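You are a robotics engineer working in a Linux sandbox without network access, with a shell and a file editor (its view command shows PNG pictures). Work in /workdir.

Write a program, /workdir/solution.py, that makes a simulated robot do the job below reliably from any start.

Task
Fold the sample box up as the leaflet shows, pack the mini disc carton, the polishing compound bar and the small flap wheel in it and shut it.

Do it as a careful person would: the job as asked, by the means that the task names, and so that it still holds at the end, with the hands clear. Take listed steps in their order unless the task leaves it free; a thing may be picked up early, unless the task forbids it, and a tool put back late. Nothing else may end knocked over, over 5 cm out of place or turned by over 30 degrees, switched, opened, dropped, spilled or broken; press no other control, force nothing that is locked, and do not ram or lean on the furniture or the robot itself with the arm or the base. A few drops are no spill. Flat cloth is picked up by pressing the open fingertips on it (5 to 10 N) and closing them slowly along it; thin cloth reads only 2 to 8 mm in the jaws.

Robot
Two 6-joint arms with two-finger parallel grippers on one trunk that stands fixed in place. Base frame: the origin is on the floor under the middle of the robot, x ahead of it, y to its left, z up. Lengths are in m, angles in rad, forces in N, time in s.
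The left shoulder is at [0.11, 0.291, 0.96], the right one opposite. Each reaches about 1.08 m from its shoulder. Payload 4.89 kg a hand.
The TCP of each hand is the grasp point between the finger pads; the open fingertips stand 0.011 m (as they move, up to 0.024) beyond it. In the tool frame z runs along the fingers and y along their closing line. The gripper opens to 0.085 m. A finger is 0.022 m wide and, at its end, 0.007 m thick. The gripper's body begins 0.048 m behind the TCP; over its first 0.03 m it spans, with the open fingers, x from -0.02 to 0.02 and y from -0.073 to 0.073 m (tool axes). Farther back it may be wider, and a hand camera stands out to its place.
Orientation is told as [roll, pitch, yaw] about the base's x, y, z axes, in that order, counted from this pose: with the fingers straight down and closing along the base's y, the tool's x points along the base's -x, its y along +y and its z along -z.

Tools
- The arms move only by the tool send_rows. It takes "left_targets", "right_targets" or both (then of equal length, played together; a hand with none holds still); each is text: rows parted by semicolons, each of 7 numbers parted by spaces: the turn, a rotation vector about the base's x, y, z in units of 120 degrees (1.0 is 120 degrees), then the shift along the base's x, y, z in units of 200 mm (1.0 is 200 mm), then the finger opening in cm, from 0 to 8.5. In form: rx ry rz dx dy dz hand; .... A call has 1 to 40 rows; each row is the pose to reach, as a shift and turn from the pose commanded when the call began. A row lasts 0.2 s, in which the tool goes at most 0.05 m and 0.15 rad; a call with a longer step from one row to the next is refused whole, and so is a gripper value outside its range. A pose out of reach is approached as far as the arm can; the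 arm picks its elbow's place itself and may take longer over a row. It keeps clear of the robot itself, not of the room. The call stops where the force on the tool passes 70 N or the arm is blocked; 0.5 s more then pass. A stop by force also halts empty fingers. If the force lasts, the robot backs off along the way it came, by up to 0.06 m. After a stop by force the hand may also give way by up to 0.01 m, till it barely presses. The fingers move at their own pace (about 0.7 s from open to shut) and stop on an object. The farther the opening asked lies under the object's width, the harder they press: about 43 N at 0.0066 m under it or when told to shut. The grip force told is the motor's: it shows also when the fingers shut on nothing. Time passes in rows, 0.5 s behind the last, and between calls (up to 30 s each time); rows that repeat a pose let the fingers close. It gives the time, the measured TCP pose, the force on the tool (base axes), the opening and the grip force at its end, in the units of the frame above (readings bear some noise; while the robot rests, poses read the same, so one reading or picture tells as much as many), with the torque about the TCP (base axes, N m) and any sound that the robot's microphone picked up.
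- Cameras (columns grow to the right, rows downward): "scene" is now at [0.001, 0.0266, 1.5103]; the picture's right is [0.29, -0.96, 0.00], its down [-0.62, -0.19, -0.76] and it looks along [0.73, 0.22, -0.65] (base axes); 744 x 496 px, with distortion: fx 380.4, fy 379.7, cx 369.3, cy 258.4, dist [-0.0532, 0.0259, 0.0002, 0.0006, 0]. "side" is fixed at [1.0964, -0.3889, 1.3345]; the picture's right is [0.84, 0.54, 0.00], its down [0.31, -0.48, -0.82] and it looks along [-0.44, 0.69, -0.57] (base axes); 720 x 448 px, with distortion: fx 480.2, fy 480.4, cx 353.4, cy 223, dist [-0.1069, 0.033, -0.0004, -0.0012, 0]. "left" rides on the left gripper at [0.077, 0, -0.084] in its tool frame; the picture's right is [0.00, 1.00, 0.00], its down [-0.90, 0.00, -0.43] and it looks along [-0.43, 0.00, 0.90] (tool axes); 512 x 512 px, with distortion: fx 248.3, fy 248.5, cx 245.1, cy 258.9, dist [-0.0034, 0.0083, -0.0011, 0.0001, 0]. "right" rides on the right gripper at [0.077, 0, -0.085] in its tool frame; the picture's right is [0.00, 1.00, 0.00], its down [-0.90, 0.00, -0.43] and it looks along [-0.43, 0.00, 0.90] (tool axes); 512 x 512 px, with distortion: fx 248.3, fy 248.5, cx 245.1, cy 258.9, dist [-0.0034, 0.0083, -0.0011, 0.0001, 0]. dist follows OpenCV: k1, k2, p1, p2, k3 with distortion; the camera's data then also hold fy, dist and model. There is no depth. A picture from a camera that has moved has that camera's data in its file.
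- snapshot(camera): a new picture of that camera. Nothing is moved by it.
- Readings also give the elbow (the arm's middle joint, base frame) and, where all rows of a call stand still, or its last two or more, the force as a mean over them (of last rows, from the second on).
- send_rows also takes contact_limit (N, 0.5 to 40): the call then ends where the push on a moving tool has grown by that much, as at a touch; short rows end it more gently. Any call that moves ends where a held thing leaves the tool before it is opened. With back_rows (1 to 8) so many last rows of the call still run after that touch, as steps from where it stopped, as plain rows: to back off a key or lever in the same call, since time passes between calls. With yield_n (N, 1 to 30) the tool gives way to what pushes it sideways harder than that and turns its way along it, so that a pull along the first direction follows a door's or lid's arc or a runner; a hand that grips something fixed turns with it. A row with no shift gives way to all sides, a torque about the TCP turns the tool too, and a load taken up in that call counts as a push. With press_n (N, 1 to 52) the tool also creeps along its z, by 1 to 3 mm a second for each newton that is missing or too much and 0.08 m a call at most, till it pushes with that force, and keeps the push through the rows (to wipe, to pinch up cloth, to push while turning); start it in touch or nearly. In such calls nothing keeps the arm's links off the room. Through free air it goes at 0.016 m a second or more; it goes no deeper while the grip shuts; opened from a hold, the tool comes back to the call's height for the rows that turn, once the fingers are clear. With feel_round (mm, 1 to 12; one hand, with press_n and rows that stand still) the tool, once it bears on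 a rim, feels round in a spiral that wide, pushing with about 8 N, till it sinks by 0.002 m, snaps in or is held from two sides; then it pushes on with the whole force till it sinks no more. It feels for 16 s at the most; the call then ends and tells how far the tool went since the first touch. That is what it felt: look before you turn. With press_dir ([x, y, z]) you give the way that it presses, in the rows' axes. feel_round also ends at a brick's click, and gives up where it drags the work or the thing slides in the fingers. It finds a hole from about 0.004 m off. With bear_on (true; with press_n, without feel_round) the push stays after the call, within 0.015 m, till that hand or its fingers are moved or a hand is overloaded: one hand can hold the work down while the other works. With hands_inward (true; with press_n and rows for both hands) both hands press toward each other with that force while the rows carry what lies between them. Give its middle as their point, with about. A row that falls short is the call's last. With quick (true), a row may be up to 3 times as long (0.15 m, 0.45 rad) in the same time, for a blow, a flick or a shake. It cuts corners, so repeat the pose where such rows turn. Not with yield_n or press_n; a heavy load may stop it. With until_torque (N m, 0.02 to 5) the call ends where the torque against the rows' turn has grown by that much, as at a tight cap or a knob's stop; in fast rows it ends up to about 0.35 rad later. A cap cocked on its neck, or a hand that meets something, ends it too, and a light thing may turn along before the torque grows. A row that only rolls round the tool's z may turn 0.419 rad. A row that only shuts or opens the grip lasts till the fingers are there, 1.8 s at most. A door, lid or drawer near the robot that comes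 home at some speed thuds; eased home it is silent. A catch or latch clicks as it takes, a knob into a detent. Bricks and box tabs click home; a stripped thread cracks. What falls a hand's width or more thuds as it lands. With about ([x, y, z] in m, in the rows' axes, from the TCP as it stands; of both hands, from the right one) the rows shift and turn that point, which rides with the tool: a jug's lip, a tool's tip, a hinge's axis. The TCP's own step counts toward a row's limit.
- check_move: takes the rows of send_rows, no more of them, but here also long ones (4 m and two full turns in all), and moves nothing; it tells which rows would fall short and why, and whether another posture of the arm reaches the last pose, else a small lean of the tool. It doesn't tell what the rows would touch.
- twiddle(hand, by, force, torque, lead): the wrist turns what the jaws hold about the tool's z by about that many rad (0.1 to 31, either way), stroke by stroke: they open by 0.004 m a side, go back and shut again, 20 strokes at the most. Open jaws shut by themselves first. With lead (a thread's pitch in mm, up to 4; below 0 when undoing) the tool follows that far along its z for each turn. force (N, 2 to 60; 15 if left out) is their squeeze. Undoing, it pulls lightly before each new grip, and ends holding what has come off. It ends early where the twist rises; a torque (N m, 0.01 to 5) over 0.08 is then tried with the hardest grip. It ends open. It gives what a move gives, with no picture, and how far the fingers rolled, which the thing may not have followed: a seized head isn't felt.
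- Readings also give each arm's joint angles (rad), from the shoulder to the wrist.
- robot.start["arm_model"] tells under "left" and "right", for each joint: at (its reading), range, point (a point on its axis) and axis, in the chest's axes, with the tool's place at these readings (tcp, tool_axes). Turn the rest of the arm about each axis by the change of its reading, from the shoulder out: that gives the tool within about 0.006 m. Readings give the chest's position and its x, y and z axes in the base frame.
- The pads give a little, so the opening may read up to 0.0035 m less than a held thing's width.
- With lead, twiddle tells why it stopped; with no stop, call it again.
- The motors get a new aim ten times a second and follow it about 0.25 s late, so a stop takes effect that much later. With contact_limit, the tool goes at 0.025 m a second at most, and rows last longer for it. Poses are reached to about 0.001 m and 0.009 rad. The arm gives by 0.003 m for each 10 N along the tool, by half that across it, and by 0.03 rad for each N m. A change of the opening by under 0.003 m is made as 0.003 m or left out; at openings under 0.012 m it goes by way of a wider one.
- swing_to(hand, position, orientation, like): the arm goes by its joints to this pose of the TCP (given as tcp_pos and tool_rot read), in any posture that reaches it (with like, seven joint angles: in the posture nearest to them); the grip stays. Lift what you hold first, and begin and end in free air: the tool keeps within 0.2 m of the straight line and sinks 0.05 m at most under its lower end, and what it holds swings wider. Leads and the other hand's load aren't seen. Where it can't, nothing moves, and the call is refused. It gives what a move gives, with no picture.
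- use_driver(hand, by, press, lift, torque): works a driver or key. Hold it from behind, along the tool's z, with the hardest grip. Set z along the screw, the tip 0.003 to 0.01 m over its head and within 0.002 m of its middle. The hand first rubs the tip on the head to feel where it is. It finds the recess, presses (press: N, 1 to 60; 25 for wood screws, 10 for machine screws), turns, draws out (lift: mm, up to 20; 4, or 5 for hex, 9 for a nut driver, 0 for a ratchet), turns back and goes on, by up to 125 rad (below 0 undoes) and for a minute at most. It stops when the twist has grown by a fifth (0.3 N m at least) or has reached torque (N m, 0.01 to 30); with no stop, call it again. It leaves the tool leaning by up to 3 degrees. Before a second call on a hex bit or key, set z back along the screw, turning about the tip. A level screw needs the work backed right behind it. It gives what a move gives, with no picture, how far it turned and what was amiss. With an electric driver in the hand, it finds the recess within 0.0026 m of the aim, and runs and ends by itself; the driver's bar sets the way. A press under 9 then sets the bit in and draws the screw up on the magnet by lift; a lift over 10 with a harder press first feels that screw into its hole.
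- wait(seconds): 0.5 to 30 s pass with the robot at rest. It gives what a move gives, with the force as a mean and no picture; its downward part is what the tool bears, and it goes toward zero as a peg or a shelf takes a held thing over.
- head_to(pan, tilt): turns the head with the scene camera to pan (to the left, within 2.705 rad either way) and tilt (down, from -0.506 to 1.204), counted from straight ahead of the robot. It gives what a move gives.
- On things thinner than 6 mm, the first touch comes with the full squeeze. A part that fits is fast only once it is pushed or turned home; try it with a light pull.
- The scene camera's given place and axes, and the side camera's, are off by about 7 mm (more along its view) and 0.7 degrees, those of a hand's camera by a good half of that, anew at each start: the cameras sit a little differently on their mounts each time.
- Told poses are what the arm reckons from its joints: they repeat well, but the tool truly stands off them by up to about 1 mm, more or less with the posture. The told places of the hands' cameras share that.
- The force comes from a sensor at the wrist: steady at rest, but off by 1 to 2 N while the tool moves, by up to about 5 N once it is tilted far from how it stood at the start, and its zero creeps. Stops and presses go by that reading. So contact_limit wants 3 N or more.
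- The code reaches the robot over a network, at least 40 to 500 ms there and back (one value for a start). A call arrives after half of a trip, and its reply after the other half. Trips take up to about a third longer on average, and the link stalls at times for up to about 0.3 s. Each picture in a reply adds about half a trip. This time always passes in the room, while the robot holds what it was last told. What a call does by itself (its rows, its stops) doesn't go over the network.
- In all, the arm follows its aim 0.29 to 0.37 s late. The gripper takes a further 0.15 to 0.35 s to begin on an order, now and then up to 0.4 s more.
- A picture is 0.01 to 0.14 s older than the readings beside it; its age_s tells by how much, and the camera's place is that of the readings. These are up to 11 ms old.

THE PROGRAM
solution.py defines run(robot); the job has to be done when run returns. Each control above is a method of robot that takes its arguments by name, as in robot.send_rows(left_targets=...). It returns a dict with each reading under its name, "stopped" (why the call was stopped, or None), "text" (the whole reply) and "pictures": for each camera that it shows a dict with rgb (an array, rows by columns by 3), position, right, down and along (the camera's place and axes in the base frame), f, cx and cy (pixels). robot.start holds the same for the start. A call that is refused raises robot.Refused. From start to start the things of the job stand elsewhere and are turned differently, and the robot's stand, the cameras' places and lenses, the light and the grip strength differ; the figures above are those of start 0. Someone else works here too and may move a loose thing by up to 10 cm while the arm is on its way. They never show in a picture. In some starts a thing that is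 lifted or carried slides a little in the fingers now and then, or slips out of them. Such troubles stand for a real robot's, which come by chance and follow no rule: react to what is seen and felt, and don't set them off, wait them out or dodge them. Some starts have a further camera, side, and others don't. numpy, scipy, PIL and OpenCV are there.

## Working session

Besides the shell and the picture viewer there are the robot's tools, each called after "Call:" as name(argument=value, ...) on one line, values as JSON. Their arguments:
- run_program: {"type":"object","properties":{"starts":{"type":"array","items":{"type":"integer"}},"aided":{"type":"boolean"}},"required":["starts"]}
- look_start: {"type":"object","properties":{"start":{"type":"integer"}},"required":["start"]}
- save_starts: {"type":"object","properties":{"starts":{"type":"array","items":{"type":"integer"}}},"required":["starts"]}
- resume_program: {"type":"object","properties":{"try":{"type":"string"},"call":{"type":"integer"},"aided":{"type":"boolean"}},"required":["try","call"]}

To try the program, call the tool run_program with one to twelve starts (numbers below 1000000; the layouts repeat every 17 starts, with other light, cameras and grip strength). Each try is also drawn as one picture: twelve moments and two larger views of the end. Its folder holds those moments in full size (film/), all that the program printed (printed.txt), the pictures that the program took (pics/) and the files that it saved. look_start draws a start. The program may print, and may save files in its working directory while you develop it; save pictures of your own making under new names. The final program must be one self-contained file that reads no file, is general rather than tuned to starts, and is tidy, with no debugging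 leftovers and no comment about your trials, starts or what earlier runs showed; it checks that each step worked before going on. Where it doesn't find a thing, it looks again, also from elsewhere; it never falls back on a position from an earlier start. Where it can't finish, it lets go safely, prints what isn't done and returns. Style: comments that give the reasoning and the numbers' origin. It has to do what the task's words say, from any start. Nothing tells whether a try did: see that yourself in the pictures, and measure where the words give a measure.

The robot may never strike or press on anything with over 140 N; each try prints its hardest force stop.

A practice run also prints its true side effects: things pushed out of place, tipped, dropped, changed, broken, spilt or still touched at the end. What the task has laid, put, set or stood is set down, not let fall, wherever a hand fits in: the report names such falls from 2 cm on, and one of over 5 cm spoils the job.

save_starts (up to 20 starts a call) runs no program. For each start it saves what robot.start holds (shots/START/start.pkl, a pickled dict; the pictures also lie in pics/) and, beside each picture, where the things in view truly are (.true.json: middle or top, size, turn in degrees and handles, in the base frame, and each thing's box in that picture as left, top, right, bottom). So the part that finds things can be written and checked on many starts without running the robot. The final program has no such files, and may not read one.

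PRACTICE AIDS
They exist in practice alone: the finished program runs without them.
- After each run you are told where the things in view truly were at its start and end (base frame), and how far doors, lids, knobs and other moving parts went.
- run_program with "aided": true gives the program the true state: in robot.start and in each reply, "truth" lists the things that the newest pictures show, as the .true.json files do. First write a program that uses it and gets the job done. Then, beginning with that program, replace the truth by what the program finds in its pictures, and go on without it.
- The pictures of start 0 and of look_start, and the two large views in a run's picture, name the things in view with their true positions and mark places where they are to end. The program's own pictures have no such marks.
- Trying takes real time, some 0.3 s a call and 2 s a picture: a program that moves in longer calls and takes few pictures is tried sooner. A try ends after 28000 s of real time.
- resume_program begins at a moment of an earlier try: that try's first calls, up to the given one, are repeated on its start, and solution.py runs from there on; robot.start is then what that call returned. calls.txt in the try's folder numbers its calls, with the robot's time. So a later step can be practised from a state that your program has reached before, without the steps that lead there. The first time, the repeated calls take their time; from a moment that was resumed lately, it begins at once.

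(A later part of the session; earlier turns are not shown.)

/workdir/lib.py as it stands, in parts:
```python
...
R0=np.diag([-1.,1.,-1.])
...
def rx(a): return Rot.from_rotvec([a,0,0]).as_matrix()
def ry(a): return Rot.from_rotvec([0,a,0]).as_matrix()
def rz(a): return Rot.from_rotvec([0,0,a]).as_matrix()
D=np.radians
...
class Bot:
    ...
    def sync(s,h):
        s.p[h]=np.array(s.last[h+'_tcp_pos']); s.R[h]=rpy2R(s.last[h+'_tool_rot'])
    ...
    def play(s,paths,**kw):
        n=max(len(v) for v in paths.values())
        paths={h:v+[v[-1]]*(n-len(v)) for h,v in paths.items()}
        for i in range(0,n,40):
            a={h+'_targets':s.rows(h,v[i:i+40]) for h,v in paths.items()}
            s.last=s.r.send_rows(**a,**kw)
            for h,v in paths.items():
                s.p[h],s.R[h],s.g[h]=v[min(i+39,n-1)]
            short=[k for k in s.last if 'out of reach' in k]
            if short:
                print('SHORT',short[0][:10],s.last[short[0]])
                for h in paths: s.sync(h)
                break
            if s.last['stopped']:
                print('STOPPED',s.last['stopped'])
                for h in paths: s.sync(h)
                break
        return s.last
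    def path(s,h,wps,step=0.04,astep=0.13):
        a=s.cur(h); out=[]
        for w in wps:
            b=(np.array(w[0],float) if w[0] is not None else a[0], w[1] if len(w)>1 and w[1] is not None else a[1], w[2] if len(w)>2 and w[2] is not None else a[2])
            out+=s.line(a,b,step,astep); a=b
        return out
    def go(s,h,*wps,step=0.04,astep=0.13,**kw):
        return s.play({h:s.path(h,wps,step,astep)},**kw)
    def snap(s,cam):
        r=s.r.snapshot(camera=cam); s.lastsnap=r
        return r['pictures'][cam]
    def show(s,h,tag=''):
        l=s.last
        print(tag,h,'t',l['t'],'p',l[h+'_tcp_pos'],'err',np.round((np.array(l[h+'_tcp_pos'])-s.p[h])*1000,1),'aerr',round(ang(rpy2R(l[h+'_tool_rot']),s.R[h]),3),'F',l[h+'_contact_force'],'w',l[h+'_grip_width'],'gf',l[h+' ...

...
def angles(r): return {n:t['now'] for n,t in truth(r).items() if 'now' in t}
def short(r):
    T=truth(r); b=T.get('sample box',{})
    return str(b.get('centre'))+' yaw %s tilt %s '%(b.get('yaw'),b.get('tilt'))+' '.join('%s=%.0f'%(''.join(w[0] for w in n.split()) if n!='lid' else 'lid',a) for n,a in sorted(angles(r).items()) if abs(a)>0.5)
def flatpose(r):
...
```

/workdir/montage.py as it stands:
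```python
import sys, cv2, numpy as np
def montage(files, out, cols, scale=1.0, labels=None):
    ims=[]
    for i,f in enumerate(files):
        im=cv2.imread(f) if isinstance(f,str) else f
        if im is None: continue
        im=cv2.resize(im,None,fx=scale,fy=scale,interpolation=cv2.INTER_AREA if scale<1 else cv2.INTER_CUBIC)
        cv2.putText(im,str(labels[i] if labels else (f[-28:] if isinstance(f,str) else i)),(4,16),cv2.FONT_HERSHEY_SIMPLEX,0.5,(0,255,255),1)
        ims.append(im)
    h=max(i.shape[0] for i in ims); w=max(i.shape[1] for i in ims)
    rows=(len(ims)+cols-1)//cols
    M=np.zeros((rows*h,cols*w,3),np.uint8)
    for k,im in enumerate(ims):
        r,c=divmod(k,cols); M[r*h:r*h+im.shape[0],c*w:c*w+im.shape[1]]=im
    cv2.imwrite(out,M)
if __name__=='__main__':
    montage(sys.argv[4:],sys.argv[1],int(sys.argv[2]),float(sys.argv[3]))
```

Call:
run_program(starts=[13], aided=true)

```text
start 13: the program ran to its end; ended at 105 s after 31 calls; force stops 0; side effects: sample box is still touched; picture: runs/005_start13/film.png
truly, at the start (base frame, m): sample box middle [0.73, -0.069, 0.741], turned -3.0 degrees; mini disc carton middle [0.683, -0.404, 0.75], turned 58.0 degrees; sample box inside top [0.73, -0.067, 0.743], turned -3.0 degrees; polishing compound bar middle [0.845, -0.463, 0.75], turned -105.0 degrees; small flap wheel middle [0.89, -0.325, 0.75], turned -159.0 degrees; sample box left back ear middle [0.619, 0.048, 0.741], turned to 0.0 degrees (shut 90.0, open 0.0); sample box left lid wing middle [0.635, 0.159, 0.741], turned to 0.0 degrees (shut 90.0, open 0.0); sample box back wall middle [0.736, 0.043, 0.741], turned to -0.0 degrees (shut 90.0, open 0.0); sample box lid middle [0.741, 0.15, 0.741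], turned to 0.0 degrees (shut 90.0, open 0.0); sample box left side middle [0.613, -0.063, 0.741], turned to 0.0 degrees (shut 90.0, open 0.0); sample box right back ear middle [0.853, 0.037, 0.741], turned to 0.0 degrees (shut 90.0, open 0.0); sample box lid flap middle [0.747, 0.252, 0.741], turned to 0.0 degrees (shut 90.0, open 0.0); sample box right lid wing middle [0.848, 0.148, 0.741], turned to 0.0 degrees (shut 90.0, open 0.0); sample box left front ear middle [0.608, -0.176, 0.741], turned to -0.0 degrees (shut 90.0, open 0.0); sample box right side middle [0.847, -0.075, 0.741], turned to 0.0 degrees (shut 90.0, open 0.0); sample box front wall middle [0.725, -0.181, 0.741], turned to -0.0 degrees (shut 90.0, open 0.0)
truly, at the end (base frame, m): sample box middle [0.731, -0.069, 0.741], turned -3.0 degrees; mini disc carton middle [0.683, -0.404, 0.75], turned 58.0 degrees; sample box inside top [0.731, -0.067, 0.743], turned -3.0 degrees; polishing compound bar middle [0.845, -0.463, 0.75], turned -105.0 degrees; small flap wheel middle [0.89, -0.325, 0.75], turned -159.0 degrees; sample box front wall middle [0.725, -0.181, 0.741], turned to 0.0 degrees (shut 90.0, open 0.0); sample box left side middle [0.614, -0.063, 0.742], turned to 1.1 degrees (shut 90.0, open 0.0); sample box wall top middle [0.724, -0.21, 0.742], turned to -0.0 degrees (shut 90.0, open 0.0); sample box left back ear middle [0.62, 0.049, 0.742], turned to -0.0 degrees (shut 90.0, open 0.0); sample box right front ear middle [0.842, -0.188, 0.742], turned to 0.0 degrees (shut 90.0, open 0.0); sample box right side middle [0.848, -0.075, 0.741], turned to 0.0 degrees (shut 90.0, open 0.0); sample box inner wall middle [0.722, -0.238, 0.742], turned to -0.0 degrees (shut 90.0, open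 0.0); sample box left front ear middle [0.609, -0.175, 0.742], turned to -0.0 degrees (shut 90.0, open 0.0); sample box back wall middle [0.737, 0.043, 0.741], turned to 0.0 degrees (shut 90.0, open 0.0); sample box right back ear middle [0.854, 0.036, 0.742], turned to 0.0 degrees (shut 90.0, open 0.0); sample box left lid wing middle [0.636, 0.159, 0.742], turned to 0.0 degrees (shut 90.0, open 0.0)
truly, parts that move: sample box left back ear turns from 90 (shut) to 0 (open) degrees: 0 at the start, 0 to 0 on the way, -0 at the end; sample box left lid wing turns from 90 (shut) to 0 (open) degrees: 0 at the start, 0 to 0 on the way, 0 at the end; sample box back wall turns from 90 (shut) to 0 (open) degrees: -0 at the start, -0 to -0 on the way, 0 at the end; sample box lid turns from 90 (shut) to 0 (open) degrees: 0 at the start, 0 to 0 on the way, 0 at the end; sample box left side turns from 90 (shut) to 0 (open) degrees: 0 at the start, 0 to 1.2 on the way, 1.1 at the end; sample box right back ear turns from 90 (shut) to 0 (open) degrees: 0 at the start, 0 to 0 on the way, 0 at the end; sample box lid flap turns from 90 (shut) to 0 (open) degrees: 0 at the start, 0 to 0 on the way, 0 at the end; sample box right lid wing turns from 90 (shut) to 0 (open) degrees: 0 at the start, 0 to 0 on the way, 0 at the end
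STOPPED stopped in row 7 (right hand): the force on the tool changed by as much as was asked; the commanded pose now lies on the row's line, as far along as the tool got
 right t 8.9 p [0.7573, -0.1311, 0.7654] err [0. 0. 0.] aerr 0.0 F [-3.0, -0.5, 13.4] w 0.0 gf 14.7 None
[0.73, -0.069, 0.741] yaw -3.0 tilt 0 
 left t 11.5 p [0.5735, -0.0312, 0.7653] err [-0.6  0.1  0.6] aerr 0.004 F [-0.1, 0.0, 0.3] w 0.0 gf 18.3 None
0 [-3.5, 0.6, 0.9] [0.731, -0.069, 0.741] yaw -3.0 tilt 0  T 13.1
5 [-0.2, -0.3, -0.1] [0.731, -0.069, 0.741] yaw -3.0 tilt 0 ls=1 T 14.3
10 [-0.1, -0.3, -0.1] [0.731, -0.069, 0.741] yaw -3.0 tilt 0 ls=1 T 15.5
15 [0.0, -0.2, -0.1] [0.731, -0.069, 0.741] yaw -3.0 tilt 0 ls=1 T 16.7
20 [-0.5, -0.2, 0.1] [0.731, -0.069, 0.741] yaw -3.0 tilt 0 ls=1 T 17.9
30 [-0.3, -0.1, -0.3] [0.731, -0.069, 0.741] yaw -3.0 tilt 0 ls=1 T 19.3
40 [-0.4, -0.1, -0.3] [0.731, -0.069, 0.741] yaw -3.0 tilt 0 ls=1 T 20.7
50 [-0.6, 0.0, -0.1] [0.731, -0.069, 0.741] yaw -3.0 tilt 0 ls=1 T 22.1
60 [-0.3, -0.4, 0.1] [0.731, -0.069, 0.741] yaw -3.0 tilt 0 ls=1 T 23.6
back [0.5, -0.3, 0.7] [0.731, -0.069, 0.741] yaw -3.0 tilt 0 ls=1 T 25.2
75 [-0.4, 0.0, 0.5] [0.731, -0.069, 0.741] yaw -3.0 tilt 0 ls=1 T 27.8
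back [0.4, -0.1, 0.5] [0.731, -0.069, 0.741] yaw -3.0 tilt 0 ls=1 T 29.4
90 [-0.6, -0.2, 0.3] [0.731, -0.069, 0.741] yaw -3.0 tilt 0 ls=1 T 32.6
back [0.2, -0.1, 0.1] [0.731, -0.069, 0.741] yaw -3.0 tilt 0 ls=1 T 34.4
105 [-0.4, -0.5, 0.4] [0.731, -0.069, 0.741] yaw -3.0 tilt 0 ls=1 T 38.2
back [0.1, -0.3, 0.4] [0.731, -0.069, 0.741] yaw -3.0 tilt 0 ls=1 T 40.4
120 [-0.4, -0.1, 0.5] [0.731, -0.069, 0.741] yaw -3.0 tilt 0 ls=1 T 44.8
back [0.0, 0.2, 0.5] [0.731, -0.069, 0.741] yaw -3.0 tilt 0 ls=1 T 47.5
135 [-0.4, -0.1, 0.6] [0.731, -0.069, 0.741] yaw -3.0 tilt 0 ls=1 T 52.5
back [0.3, 0.0, 0.3] [0.731, -0.069, 0.741] yaw -3.0 tilt 0 ls=1 T 55.0
150 [-0.3, -0.1, 1.1] [0.731, -0.069, 0.741] yaw -3.0 tilt 0 ls=1 T 60.7
back [0.4, 0.1, 0.2] [0.731, -0.069, 0.741] yaw -3.0 tilt 0 ls=1 T 63.5
wait [0.3, 0.1, 0.1] [0.731, -0.069, 0.741] yaw -3.0 tilt 0 ls=1 T 74.1
wait [0.5, 0.2, 0.1] [0.731, -0.069, 0.741] yaw -3.0 tilt 0 ls=1 T 104.7
```

```bash
cd /workdir; cat runs/005*/printed.txt | cut -c1-170;  python3 montage.py v/a.png 2 1 runs/005*/pics/*side.png
```

```text
STOPPED stopped in row 7 (right hand): the force on the tool changed by as much as was asked; the commanded pose now lies on the row's line, as far along as the tool got
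 right t 8.9 p [0.7573, -0.1311, 0.7654] err [0. 0. 0.] aerr 0.0 F [-3.0, -0.5, 13.4] w 0.0 gf 14.7 None
[0.73, -0.069, 0.741] yaw -3.0 tilt 0 
 left t 11.5 p [0.5735, -0.0312, 0.7653] err [-0.6  0.1  0.6] aerr 0.004 F [-0.1, 0.0, 0.3] w 0.0 gf 18.3 None
0 [-3.5, 0.6, 0.9] [0.731, -0.069, 0.741] yaw -3.0 tilt 0  T 13.1
5 [-0.2, -0.3, -0.1] [0.731, -0.069, 0.741] yaw -3.0 tilt 0 ls=1 T 14.3
10 [-0.1, -0.3, -0.1] [0.731, -0.069, 0.741] yaw -3.0 tilt 0 ls=1 T 15.5
15 [0.0, -0.2, -0.1] [0.731, -0.069, 0.741] yaw -3.0 tilt 0 ls=1 T 16.7
20 [-0.5, -0.2, 0.1] [0.731, -0.069, 0.741] yaw -3.0 tilt 0 ls=1 T 17.9
30 [-0.3, -0.1, -0.3] [0.731, -0.069, 0.741] yaw -3.0 tilt 0 ls=1 T 19.3
40 [-0.4, -0.1, -0.3] [0.731, -0.069, 0.741] yaw -3.0 tilt 0 ls=1 T 20.7
50 [-0.6, 0.0, -0.1] [0.731, -0.069, 0.741] yaw -3.0 tilt 0 ls=1 T 22.1
60 [-0.3, -0.4, 0.1] [0.731, -0.069, 0.741] yaw -3.0 tilt 0 ls=1 T 23.6
back [0.5, -0.3, 0.7] [0.731, -0.069, 0.741] yaw -3.0 tilt 0 ls=1 T 25.2
75 [-0.4, 0.0, 0.5] [0.731, -0.069, 0.741] yaw -3.0 tilt 0 ls=1 T 27.8
back [0.4, -0.1, 0.5] [0.731, -0.069, 0.741] yaw -3.0 tilt 0 ls=1 T 29.4
90 [-0.6, -0.2, 0.3] [0.731, -0.069, 0.741] yaw -3.0 tilt 0 ls=1 T 32.6
back [0.2, -0.1, 0.1] [0.731, -0.069, 0.741] yaw -3.0 tilt 0 ls=1 T 34.4
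105 [-0.4, -0.5, 0.4] [0.731, -0.069, 0.741] yaw -3.0 tilt 0 ls=1 T 38.2
back [0.1, -0.3, 0.4] [0.731, -0.069, 0.741] yaw -3.0 tilt 0 ls=1 T 40.4
120 [-0.4, -0.1, 0.5] [0.731, -0.069, 0.741] yaw -3.0 tilt 0 ls=1 T 44.8
back [0.0, 0.2, 0.5] [0.731, -0.069, 0.741] yaw -3.0 tilt 0 ls=1 T 47.5
135 [-0.4, -0.1, 0.6] [0.731, -0.069, 0.741] yaw -3.0 tilt 0 ls=1 T 52.5
back [0.3, 0.0, 0.3] [0.731, -0.069, 0.741] yaw -3.0 tilt 0 ls=1 T 55.0
150 [-0.3, -0.1, 1.1] [0.731, -0.069, 0.741] yaw -3.0 tilt 0 ls=1 T 60.7
back [0.4, 0.1, 0.2] [0.731, -0.069, 0.741] yaw -3.0 tilt 0 ls=1 T 63.5
wait [0.3, 0.1, 0.1] [0.731, -0.069, 0.741] yaw -3.0 tilt 0 ls=1 T 74.1
wait [0.5, 0.2, 0.1] [0.731, -0.069, 0.741] yaw -3.0 tilt 0 ls=1 T 104.7
```

View /workdir/v/a.png

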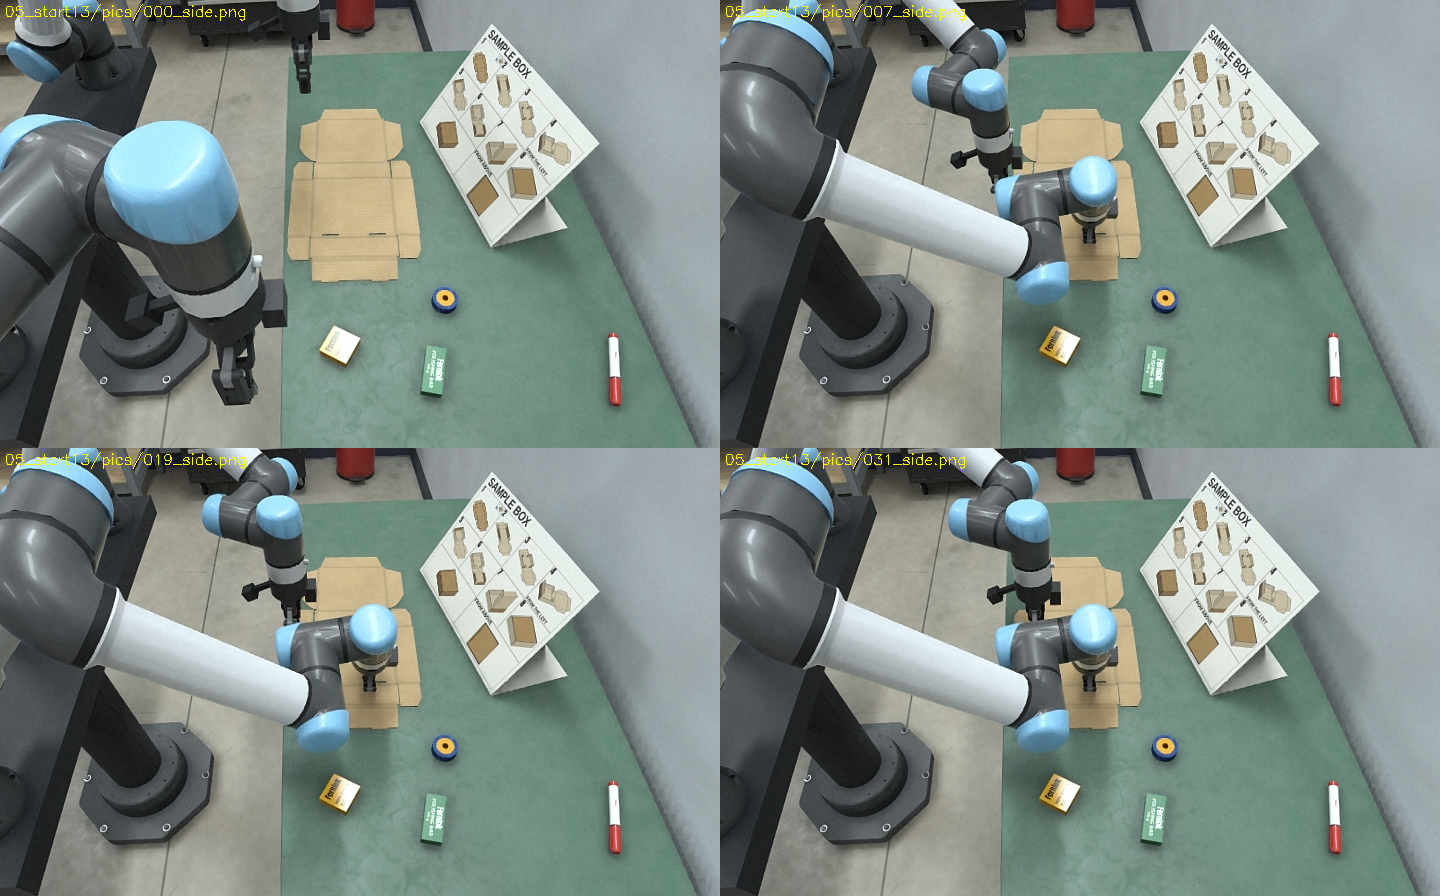

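```bash
cd /workdir; cat >> lib.py <<'EOF'
def reach(g): return 0.011+np.sqrt(0.0575**2-(g/2-0.0055)**2)-0.044
EOF
cat > solution.py <<'EOF'
import sys; sys.path.insert(0,'/workdir')
from lib import *
def run(robot):
    b=Bot(robot)
    c,yaw=flatpose(robot.start); B=rz(yaw)
    W=lambda x,y,z: c+B@np.array([x,y,z])/1000
    def tip(x,y,z,R,g=0.0,s=0): return (W(x,y,z)-R@np.array([0,s*g/2,reach(g)]),R,g)
    Rh=B@rx(D(25))@R0
    b.go('right',tip(30,-70,150,Rh),tip(30,-70,12,Rh))
    b.go('right',tip(30,-70,-5,Rh),contact_limit=5,step=0.002)
    r=robot.send_rows(right_targets='0 0 0 0 0 0 0;'*9+'0 0 0 0 0 0 0',press_n=12,bear_on=True,press_dir=[0,0,-1])
    b.last=r; b.sync('right')
    R=B@ry(-D(4))@rz(-D(90))@R0   # tool y along +X, camera toward +Y
    T=lambda x,z: tip(x,40,z,R,0.085,-1)
    b.go('left',T(-150,150),T(-150,5)); b.show('left')
    b.go('left',T(-150,-5),contact_limit=3,step=0.001); b.show('left')
    z0=((b.p['left']-T(-150,0)[0])[2])*1000; print(z0)
    def rep(a): print(a,np.round((np.array(b.last['left_tcp_pos'])-b.p['left'])*1000,1),b.last['left_contact_force'],b.last['left_grip_width'],short(b.last)[:7],short(b.last)[38:])
    b.snap('side')
    for x in (-146,-143,-141,-139): b.go('left',T(x,z0+.2),step=0.002); rep(x)
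    def arc(a,r=47.5): return T(-91.5-r*np.cos(D(a)),z0+0.2+r*np.sin(D(a)))
    for a in (1,2,3,4,6,10,15,20,30,40,50,60):
        b.go('left',arc(a),step=0.003); rep(a)
    b.snap('left')
    def back(x):
        b.go('left',T(-150,30),step=0.01); rep('back')
    back(0)
    if angles(b.last)['left side']<10: return
    for a in (75,90,105,120,135,150):
        h=35
        def pos(a):
            if a<=90: return T(-91.5-1.4/np.sin(D(a))-h/np.tan(D(a)),1.4+h)
            return T(-91.5-1.4-51.5*np.cos(D(a)),min(h,51.5*np.sin(D(a))-8))
        b.go('left',*[pos(x) for x in range(60,a+1,5)],step=0.005); rep(a)
        back(0)
    b.last=robot.wait(seconds=10); rep('wait')
    b.last=robot.wait(seconds=30); rep('wait')
EOF
sed -i "s/print('STOPPED',s.last\['stopped'\])/print('STOPPED',s.last['stopped'][:70])/" lib.py
```

```text
(no output)
```

Call:
run_program(starts=[13], aided=true)

```text
start 13: the program ran to its end; ended at 37 s after 24 calls; force stops 0; side effects: sample box is still touched; picture: runs/006_start13/film.png
truly, at the start (base frame, m): sample box middle [0.73, -0.069, 0.741], turned -3.0 degrees; mini disc carton middle [0.683, -0.404, 0.75], turned 58.0 degrees; sample box inside top [0.73, -0.067, 0.743], turned -3.0 degrees; polishing compound bar middle [0.845, -0.463, 0.75], turned -105.0 degrees; small flap wheel middle [0.89, -0.325, 0.75], turned -159.0 degrees; sample box left back ear middle [0.619, 0.048, 0.741], turned to 0.0 degrees (shut 90.0, open 0.0); sample box left lid wing middle [0.635, 0.159, 0.741], turned to 0.0 degrees (shut 90.0, open 0.0); sample box back wall middle [0.736, 0.043, 0.741], turned to -0.0 degrees (shut 90.0, open 0.0); sample box lid middle [0.741, 0.15, 0.741], turned to 0.0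 degrees (shut 90.0, open 0.0); sample box left side middle [0.613, -0.063, 0.741], turned to 0.0 degrees (shut 90.0, open 0.0); sample box right back ear middle [0.853, 0.037, 0.741], turned to 0.0 degrees (shut 90.0, open 0.0); sample box lid flap middle [0.747, 0.252, 0.741], turned to 0.0 degrees (shut 90.0, open 0.0); sample box right lid wing middle [0.848, 0.148, 0.741], turned to 0.0 degrees (shut 90.0, open 0.0); sample box left front ear middle [0.608, -0.176, 0.741], turned to -0.0 degrees (shut 90.0, open 0.0); sample box right side middle [0.847, -0.075, 0.741], turned to 0.0 degrees (shut 90.0, open 0.0); sample box front wall middle [0.725, -0.181, 0.741], turned to -0.0 degrees (shut 90.0, open 0.0)
truly, at the end (base frame, m): sample box middle [0.732, -0.069, 0.741], turned -3.0 degrees; mini disc carton middle [0.683, -0.404, 0.75], turned 58.0 degrees; sample box inside top [0.732, -0.067, 0.743], turned -3.0 degrees; polishing compound bar middle [0.845, -0.463, 0.75], turned -105.0 degrees; small flap wheel middle [0.89, -0.325, 0.75], turned -159.0 degrees; sample box front wall middle [0.726, -0.181, 0.742], turned to 0.1 degrees (shut 90.0, open 0.0); sample box left side middle [0.615, -0.062, 0.742], turned to 0.4 degrees (shut 90.0, open 0.0); sample box wall top middle [0.724, -0.21, 0.742], turned to -0.0 degrees (shut 90.0, open 0.0); sample box left back ear middle [0.622, 0.049, 0.742], turned to -0.0 degrees (shut 90.0, open 0.0); sample box right front ear middle [0.843, -0.188, 0.742], turned to 0.1 degrees (shut 90.0, open 0.0); sample box inner wall middle [0.723, -0.238, 0.742], turned to -0.0 degrees (shut 90.0, open 0.0); sample box right side middle [0.849, -0.076, 0.742], turned to 0.0 degrees (shut 90.0, open 0.0); sample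 box back wall middle [0.739, 0.043, 0.742], turned to -0.0 degrees (shut 90.0, open 0.0); sample box left front ear middle [0.609, -0.175, 0.742], turned to 0.0 degrees (shut 90.0, open 0.0); sample box left lid wing middle [0.638, 0.159, 0.742], turned to 0.0 degrees (shut 90.0, open 0.0); sample box right back ear middle [0.856, 0.036, 0.742], turned to -0.0 degrees (shut 90.0, open 0.0)
truly, parts that move: sample box left back ear turns from 90 (shut) to 0 (open) degrees: 0 at the start, 0 to 0 on the way, -0 at the end; sample box left lid wing turns from 90 (shut) to 0 (open) degrees: 0 at the start, 0 to 0 on the way, 0 at the end; sample box back wall turns from 90 (shut) to 0 (open) degrees: -0 at the start, -0 to -0 on the way, -0 at the end; sample box lid turns from 90 (shut) to 0 (open) degrees: 0 at the start, 0 to 0 on the way, 0 at the end; sample box left side turns from 90 (shut) to 0 (open) degrees: 0 at the start, 0 to 4.2 on the way, 0.4 at the end; sample box right back ear turns from 90 (shut) to 0 (open) degrees: 0 at the start, 0 to 0 on the way, -0 at the end; sample box lid flap turns from 90 (shut) to 0 (open) degrees: 0 at the start, 0 to 0 on the way, 0 at the end; sample box right lid wing turns from 90 (shut) to 0 (open) degrees: 0 at the start, 0 to 0 on the way, 0 at the end
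STOPPED stopped in row 7 (right hand): the force on the tool changed by as muc
 left t 13.1 p [0.6239, -0.0239, 0.7595] err [-0.3 -0.1  0.5] aerr 0.003 F [0.3, -0.5, 1.0] w 0.0851 gf 0.0 None
STOPPED stopped in row 10 (left hand): the force on the tool changed by as muc
 left t 15.8 p [0.6239, -0.024, 0.7539] err [0. 0. 0.] aerr 0.0 F [0.2, -0.2, 1.1] w 0.0851 gf 0.0 stopped in row 10 (left hand): the force on the tool changed by as much as was asked; the commanded pose now lies on the row's line, as far along as the tool got
-0.05202234437162723
-146 [-0.2  0.2  0.4] [-0.3, -0.2, 0.6] 0.0851 [0.731,  
-143 [0.  0.2 0.4] [-0.4, 0.1, 0.2] 0.0851 [0.731,  
-141 [-0.9 -0.3 -0.1] [-2.3, 0.4, 2.3] 0.0851 [0.731,  
-139 [-1.3  0.2  0.2] [-4.2, 1.6, 1.1] 0.0851 [0.732,  
1 [-1.2  0.2 -0.6] [-4.1, 1.6, 0.8] 0.0851 [0.732,  
2 [-1.   0.4 -1. ] [-2.9, 0.6, -0.3] 0.0851 [0.732,  ls=1
3 [-1.   0.4 -1. ] [-3.0, 0.5, -0.4] 0.0851 [0.732,  ls=2
4 [-1.2  0.5 -1. ] [-2.7, 0.3, -0.6] 0.0851 [0.732,  ls=2
6 [-0.9  0.4 -1.1] [-2.6, 0.5, -1.4] 0.0851 [0.732,  ls=4
10 [0.1 0.1 0.5] [-0.8, -0.4, -0.2] 0.0851 [0.732,  
15 [-0.2 -0.2 -0.5] [-0.3, 0.0, 0.3] 0.0851 [0.732,  
20 [-0.   0.2 -0.3] [-0.2, 0.0, 0.0] 0.0851 [0.732,  
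30 [-0.5  0.6 -0.2] [-0.2, -0.2, -0.1] 0.0851 [0.732,  
40 [-0.3 -0.2  0.2] [-0.2, -0.6, -0.1] 0.0851 [0.732,  
50 [-0.   0.6 -0.4] [-0.2, -0.4, 0.3] 0.0851 [0.732,  
60 [-0.4  0.4  0.2] [-0.6, -0.1, -0.2] 0.0851 [0.732,  
back [0.2 0.3 0.2] [0.5, -0.2, 0.6] 0.0851 [0.732,
```

```bash
cd /workdir; sed -i 's/press_n=12/press_n=25/; s/for x in (-146,-143,-141,-139)/for x in (-143,-139,-137,-135)/; s/r=47.5/r=43.5/; s/for a in (1,2,3,4,6,10,15,20,30,40,50,60)/for a in (2,4,6,8,10,15,20,30,40,50,60)/' solution.py
```

```text
(no output)
```

Call:
run_program(starts=[13], aided=true)

```text
start 13: the program ran to its end; ended at 36 s after 23 calls; force stops 0; side effects: sample box is still touched; picture: runs/007_start13/film.png
truly, at the start (base frame, m): sample box middle [0.73, -0.069, 0.741], turned -3.0 degrees; mini disc carton middle [0.683, -0.404, 0.75], turned 58.0 degrees; sample box inside top [0.73, -0.067, 0.743], turned -3.0 degrees; polishing compound bar middle [0.845, -0.463, 0.75], turned -105.0 degrees; small flap wheel middle [0.89, -0.325, 0.75], turned -159.0 degrees; sample box left back ear middle [0.619, 0.048, 0.741], turned to 0.0 degrees (shut 90.0, open 0.0); sample box left lid wing middle [0.635, 0.159, 0.741], turned to 0.0 degrees (shut 90.0, open 0.0); sample box back wall middle [0.736, 0.043, 0.741], turned to -0.0 degrees (shut 90.0, open 0.0); sample box lid middle [0.741, 0.15, 0.741], turned to 0.0 degrees (shut 90.0, open 0.0); sample box left side middle [0.613, -0.063, 0.741], turned to 0.0 degrees (shut 90.0, open 0.0); sample box right back ear middle [0.853, 0.037, 0.741], turned to 0.0 degrees (shut 90.0, open 0.0); sample box lid flap middle [0.747, 0.252, 0.741], turned to 0.0 degrees (shut 90.0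, open 0.0); sample box right lid wing middle [0.848, 0.148, 0.741], turned to 0.0 degrees (shut 90.0, open 0.0); sample box left front ear middle [0.608, -0.176, 0.741], turned to -0.0 degrees (shut 90.0, open 0.0); sample box right side middle [0.847, -0.075, 0.741], turned to 0.0 degrees (shut 90.0, open 0.0); sample box front wall middle [0.725, -0.181, 0.741], turned to -0.0 degrees (shut 90.0, open 0.0)
truly, at the end (base frame, m): sample box middle [0.735, -0.069, 0.741], turned -4.0 degrees; mini disc carton middle [0.683, -0.404, 0.75], turned 58.0 degrees; sample box inside top [0.735, -0.068, 0.743], turned -4.0 degrees; polishing compound bar middle [0.845, -0.463, 0.75], turned -105.0 degrees; small flap wheel middle [0.89, -0.325, 0.75], turned -159.0 degrees; sample box front wall middle [0.728, -0.182, 0.742], turned to 0.2 degrees (shut 90.0, open 0.0); sample box left side middle [0.618, -0.062, 0.742], turned to 0.0 degrees (shut 90.0, open 0.0); sample box wall top middle [0.726, -0.21, 0.742], turned to -0.0 degrees (shut 90.0, open 0.0); sample box left back ear middle [0.625, 0.05, 0.742], turned to 0.0 degrees (shut 90.0, open 0.0); sample box right front ear middle [0.844, -0.189, 0.742], turned to 0.2 degrees (shut 90.0, open 0.0); sample box inner wall middle [0.724, -0.239, 0.742], turned to -0.0 degrees (shut 90.0, open 0.0); sample box right side middle [0.852, -0.077, 0.742], turned to 0.0 degrees (shut 90.0, open 0.0); sample box back wall middle [0.742, 0.043, 0.742], turned to -0.0 degrees (shut 90.0, open 0.0); sample box left front ear middle [0.611, -0.174, 0.742], turned to 0.0 degrees (shut 90.0, open 0.0); sample box left lid wing middle [0.643, 0.16, 0.742], turned to 0.0 degrees (shut 90.0, open 0.0); sample box right back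 ear middle [0.859, 0.035, 0.742], turned to 0.0 degrees (shut 90.0, open 0.0)
truly, parts that move: sample box left back ear turns from 90 (shut) to 0 (open) degrees: 0 at the start, 0 to 0 on the way, 0 at the end; sample box left lid wing turns from 90 (shut) to 0 (open) degrees: 0 at the start, 0 to 0 on the way, 0 at the end; sample box back wall turns from 90 (shut) to 0 (open) degrees: -0 at the start, -0.3 to -0 on the way, -0 at the end; sample box lid turns from 90 (shut) to 0 (open) degrees: 0 at the start, 0 to 0 on the way, -0 at the end; sample box left side turns from 90 (shut) to 0 (open) degrees: 0 at the start, 0 to 13.7 on the way, 0 at the end; sample box right back ear turns from 90 (shut) to 0 (open) degrees: 0 at the start, 0 to 0 on the way, 0 at the end; sample box lid flap turns from 90 (shut) to 0 (open) degrees: 0 at the start, 0 to 0 on the way, 0 at the end; sample box right lid wing turns from 90 (shut) to 0 (open) degrees: 0 at the start, 0 to 0 on the way, 0 at the end
STOPPED stopped in row 7 (right hand): the force on the tool changed by as muc
 left t 13.1 p [0.6233, -0.0238, 0.7598] err [-0.9  0.   0.8] aerr 0.005 F [0.3, -0.6, 0.8] w 0.0851 gf 0.0 None
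STOPPED stopped in row 10 (left hand): the force on the tool changed by as muc
 left t 15.8 p [0.623, -0.0242, 0.7541] err [0. 0. 0.] aerr 0.0 F [0.2, -0.2, 1.0] w 0.0851 gf 0.1 stopped in row 10 (left hand): the force on the tool changed by as much as was asked; the commanded pose now lies on the row's line, as far along as the tool got
0.14797765562835075
-143 [0.8 0.1 0. ] [-0.6, 0.0, 0.3] 0.0851 [0.731,  
-139 [-1.2  0.6 -0.3] [-6.0, 2.0, 1.7] 0.0851 [0.732,  
-137 [-2.   1.1 -0.4] [-8.0, 2.7, 1.4] 0.0851 [0.733,  
-135 [-2.4  1.2 -0.5] [-10.2, 3.3, 2.0] 0.0857 [0.734,  
2 [-2.2  1.3 -1.9] [-9.8, 4.2, 0.7] 0.0857 [0.734,  
4 [-2.2  1.3 -1.7] [-9.2, 4.4, 0.0] 0.0857 [0.734, ls=2
6 [-2.   1.3 -2.2] [-9.2, 4.6, 0.1] 0.0857 [0.734, ls=3
8 [-2.   1.6 -1.9] [-9.0, 4.2, -0.7] 0.0857 [0.734, ls=5
10 [-1.9  1.6 -2. ] [-8.9, 4.1, -1.1] 0.0857 [0.735, ls=7
15 [-2.1  1.5 -2. ] [-8.0, 3.8, -2.0] 0.0857 [0.735, ls=11
20 [-2.3  1.3 -2.1] [-7.6, 3.1, -2.2] 0.0851 [0.735, ls=14
30 [ 0.5  0.5 -0.2] [-0.2, -0.6, -0.1] 0.0851 [0.735,  
40 [ 0.4  0.1 -0.1] [-0.4, -0.1, 0.2] 0.0851 [0.735,  
50 [ 0.7  0.5 -0. ] [-0.6, -0.1, -0.1] 0.0851 [0.735,  
60 [ 1.   0.7 -0.3] [-0.4, -0.3, -0.2] 0.0851 [0.735,  
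back [ 0.4  0.4 -0.2] [0.4, -0.2, 0.5] 0.0851 [0.735,
```

```bash
cd /workdir; cat > solution.py <<'EOF'
import sys; sys.path.insert(0,'/workdir')
from lib import *
def run(robot):
    b=Bot(robot)
    c,yaw=flatpose(robot.start); B=rz(yaw)
    W=lambda x,y,z: c+B@np.array([x,y,z])/1000
    def tip(x,y,z,R,g=0.0,s=0): return (W(x,y,z)-R@np.array([0,s*g/2,reach(g)]),R,g)
    Rh=B@rx(D(35))@R0
    b.go('right',tip(-10,0,150,Rh),tip(-10,0,14,Rh))
    b.go('right',tip(-10,0,-5,Rh),contact_limit=5,step=0.002)
    r=robot.send_rows(right_targets='0 0 0 0 0 0 0;'*9+'0 0 0 0 0 0 0',press_n=35,bear_on=True,press_dir=[0,0,-1])
    b.last=r; b.sync('right'); b.show('right')
    R=B@rz(-D(90))@R0   # tool y along +X, camera toward +Y
    T=lambda x,z: tip(x-7,20,z,R,0.0)
    b.go('left',T(-150,150),T(-150,5))
    b.go('left',T(-150,-5),contact_limit=3,step=0.001)
    z0=((b.p['left']-T(-150,0)[0])[2])*1000; print(z0)
    def rep(a): print(a,np.round((np.array(b.last['left_tcp_pos'])-b.p['left'])*1000,1),np.round(B.T@b.last['left_contact_force'],1),short(b.last)[:7],short(b.last)[38:])
    b.snap('side')
    for x in (-143,-139,-135): b.go('left',T(x,z0-.2),step=0.002); rep(x)
    def arc(a,r=43.5): return T(-91.5-r*np.cos(D(a)),z0-0.2+r*np.sin(D(a)))
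    p=0
    for a in (10,20,30,40,50,60):
        b.go('left',*[arc(x) for x in range(p+5,a+1,5)],step=0.01); rep(a); p=a
    def back(x):
        b.go('left',T(-150,30),step=0.01); rep('back')
    back(0)
    if angles(b.last)['left side']<10: return
    for a in (75,90,105,120,135):
        h=35
        def pos(a):
            if a<=90: return T(-91.5-1.4/np.sin(D(a))-h/np.tan(D(a)),1.4+h)
            return T(-91.5-1.4-43*np.cos(D(a)),43*np.sin(D(a)))
        b.go('left',*[pos(x) for x in range(45,a+1,5)],step=0.005); rep(a)
        back(0)
    b.last=robot.wait(seconds=10); rep('wait')
    b.last=robot.wait(seconds=30); rep('wait')
EOF
```

```text
(no output)
```

Call:
run_program(starts=[13], aided=true)

```text
start 13: the program ran to its end; ended at 105 s after 28 calls; force stops 0; side effects: sample box is still touched; picture: runs/008_start13/film.png
truly, at the start (base frame, m): sample box middle [0.73, -0.069, 0.741], turned -3.0 degrees; mini disc carton middle [0.683, -0.404, 0.75], turned 58.0 degrees; sample box inside top [0.73, -0.067, 0.743], turned -3.0 degrees; polishing compound bar middle [0.845, -0.463, 0.75], turned -105.0 degrees; small flap wheel middle [0.89, -0.325, 0.75], turned -159.0 degrees; sample box left back ear middle [0.619, 0.048, 0.741], turned to 0.0 degrees (shut 90.0, open 0.0); sample box left lid wing middle [0.635, 0.159, 0.741], turned to 0.0 degrees (shut 90.0, open 0.0); sample box back wall middle [0.736, 0.043, 0.741], turned to -0.0 degrees (shut 90.0, open 0.0); sample box lid middle [0.741, 0.15, 0.741], turned to 0.0 degrees (shut 90.0, open 0.0); sample box left side middle [0.613, -0.063, 0.741], turned to 0.0 degrees (shut 90.0, open 0.0); sample box right back ear middle [0.853, 0.037,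 0.741], turned to 0.0 degrees (shut 90.0, open 0.0); sample box lid flap middle [0.747, 0.252, 0.741], turned to 0.0 degrees (shut 90.0, open 0.0); sample box right lid wing middle [0.848, 0.148, 0.741], turned to 0.0 degrees (shut 90.0, open 0.0); sample box left front ear middle [0.608, -0.176, 0.741], turned to -0.0 degrees (shut 90.0, open 0.0); sample box right side middle [0.847, -0.075, 0.741], turned to 0.0 degrees (shut 90.0, open 0.0); sample box front wall middle [0.725, -0.181, 0.741], turned to -0.0 degrees (shut 90.0, open 0.0)
truly, at the end (base frame, m): sample box middle [0.733, -0.07, 0.741], turned -3.0 degrees; mini disc carton middle [0.683, -0.404, 0.75], turned 58.0 degrees; sample box inside top [0.733, -0.068, 0.743], turned -3.0 degrees; polishing compound bar middle [0.845, -0.463, 0.75], turned -105.0 degrees; small flap wheel middle [0.89, -0.325, 0.75], turned -159.0 degrees; sample box left side middle [0.618, -0.064, 0.751], turned to 22.7 degrees (shut 90.0, open 0.0); sample box front wall middle [0.727, -0.182, 0.742], turned to 0.0 degrees (shut 90.0, open 0.0); sample box left back ear middle [0.624, 0.048, 0.751], turned to 0.0 degrees (shut 90.0, open 0.0); sample box back wall middle [0.739, 0.042, 0.741], turned to 0.1 degrees (shut 90.0, open 0.0); sample box wall top middle [0.726, -0.211, 0.742], turned to -0.0 degrees (shut 90.0, open 0.0); sample box right side middle [0.85, -0.076, 0.742], turned to 0.1 degrees (shut 90.0, open 0.0); sample box left front ear middle [0.613, -0.176, 0.751], turned to -0.0 degrees (shut 90.0, open 0.0); sample box inner wall middle [0.724, -0.239, 0.742], turned to -0.0 degrees (shut 90.0, open 0.0); sample box right front ear middle [0.844, -0.188, 0.742], turned to -0.0 degrees (shut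 90.0, open 0.0); sample box right back ear middle [0.856, 0.036, 0.742], turned to 0.1 degrees (shut 90.0, open 0.0); sample box left lid wing middle [0.638, 0.158, 0.742], turned to 0.0 degrees (shut 90.0, open 0.0)
truly, parts that move: sample box left back ear turns from 90 (shut) to 0 (open) degrees: 0 at the start, 0 to 0.1 on the way, 0 at the end; sample box left lid wing turns from 90 (shut) to 0 (open) degrees: 0 at the start, 0 to 0 on the way, 0 at the end; sample box back wall turns from 90 (shut) to 0 (open) degrees: -0 at the start, -0 to 0.1 on the way, 0.1 at the end; sample box lid turns from 90 (shut) to 0 (open) degrees: 0 at the start, 0 to 0 on the way, -0 at the end; sample box left side turns from 90 (shut) to 0 (open) degrees: 0 at the start, 0 to 52.4 on the way, 22.7 at the end; sample box right back ear turns from 90 (shut) to 0 (open) degrees: 0 at the start, 0 to 0.1 on the way, 0.1 at the end; sample box lid flap turns from 90 (shut) to 0 (open) degrees: 0 at the start, 0 to 0 on the way, 0 at the end; sample box right lid wing turns from 90 (shut) to 0 (open) degrees: 0 at the start, 0 to 0 on the way, 0 at the end
STOPPED stopped in row 8 (right hand): the force on the tool changed by as muc
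 right t 9.2 p [0.7195, -0.0832, 0.7637] err [0. 0. 0.] aerr 0.0 F [-8.7, -0.2, 35.9] w 0.0 gf 14.7 None
STOPPED stopped in row 8 (left hand): the force on the tool changed by as much
-0.23635208501671112
-143 [-0.  -0.2  0.2] [-1.  -0.3  2. ] [0.731,  
-139 [-1.6  0.3  0.2] [-3.8  1.1  2.6] [0.731,  
-135 [-3.6 -0.   0.1] [-11.1   2.1   3.2] [0.732,  
10 [-3.6 -0.1 -2. ] [-9.3  0.4 -1.5] [0.732,  ls=6
20 [-3.7  0.1 -2.5] [-9.9  0.7 -2. ] [0.733,  ls=14
30 [-4.1  0.3 -2.1] [-10.8  -0.2  -0.6] [0.733, ls=23
40 [-3.9  0.2 -0.1] [-11.7   1.3   2. ] [0.733, ls=33
50 [-3.8  0.2  0.9] [-12.5   3.5   4.7] [0.733, ls=43
60 [-3.7  0.2  2.1] [-12.3   3.6   8.6] [0.733, ls=52
back [-0.3  0.2 -0.4] [ 0.3 -0.5  0.2] [0.733, ls=23
75 [-0.   0.5  0.1] [-0.5 -0.6  0.4] [0.733, ls=23
back [-0.  -0.4 -0.3] [0.1 0.1 0.4] [0.733, ls=23
90 [-0.1  0.3 -0.7] [-0.6 -0.4  0.1] [0.733, ls=23
back [-0.1 -0.2  0.1] [ 0.2 -0.3  0.1] [0.733, ls=23
105 [ 0.1 -0.1  0.2] [-0.6 -0.1  0.5] [0.733, ls=23
back [-0.4 -0.2 -0. ] [ 0.5 -0.2  0.4] [0.733, ls=23
120 [ 0.1 -0.3 -0.6] [-0.6  0.1  0.8] [0.733, ls=23
back [-0.1 -0.2 -0.3] [0.3 0.2 0.4] [0.733, ls=23
135 [-0.4 -0.1 -0.1] [-0.4  0.2  0.5] [0.733, ls=23
back [-0.2 -0.4 -0.1] [ 0.7 -0.2  0.4] [0.733, ls=23
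wait [-0.1 -0.3 -0.1] [ 0.6 -0.3  0.2] [0.733, ls=23
wait [-0.1 -0.3 -0.1] [ 0.7 -0.2  0.3] [0.733, ls=23
```

```bash
cd /workdir; python3 - <<'EOF'
s=open('solution.py').read()
i=s.index("    p=0\n")
s=s[:i]+'''    b.go('left',*[arc(x) for x in range(5,61,5)],step=0.01); rep(60)
    def back():
        b.go('left',(b.p['left']-B@[0.02,0,0],),T(-150,30),T(-150,4),step=0.01); rep('back')
    back()
    for a in (75,90,105,120,135,150,165):
        a0=angles(b.last)['left side']
        def pos(a):
            r=min(43,43+(a-a0)*0) 
            if a<=90:
                # flat face on the wall's edge, tip well under it
                return T(-91.5-51.5*np.cos(D(a))-1.4*np.sin(D(a)),max(2,51.5*np.sin(D(a))-12))
            return T(-91.5-1.4*np.sin(D(a))-43*np.cos(D(a)),1.4+43*np.sin(D(a))-1.4*np.cos(D(a)))
        b.go('left',*[pos(x) for x in list(np.arange(a0-8,a,5))+[a]],step=0.01); rep(a)
        if a>90:
            b.go('left',*[pos(x) for x in np.arange(a,max(a0-8,30),-5)],T(-150,30),T(-150,4),step=0.01); rep('back')
        else: back()
    b.last=robot.wait(seconds=10); rep('wait')
    b.last=robot.wait(seconds=30); rep('wait')
'''
s=s.replace("tip(-10,0,","tip(0,0,")
open('solution.py','w').write(s)
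EOF
```

```text
(no output)
```

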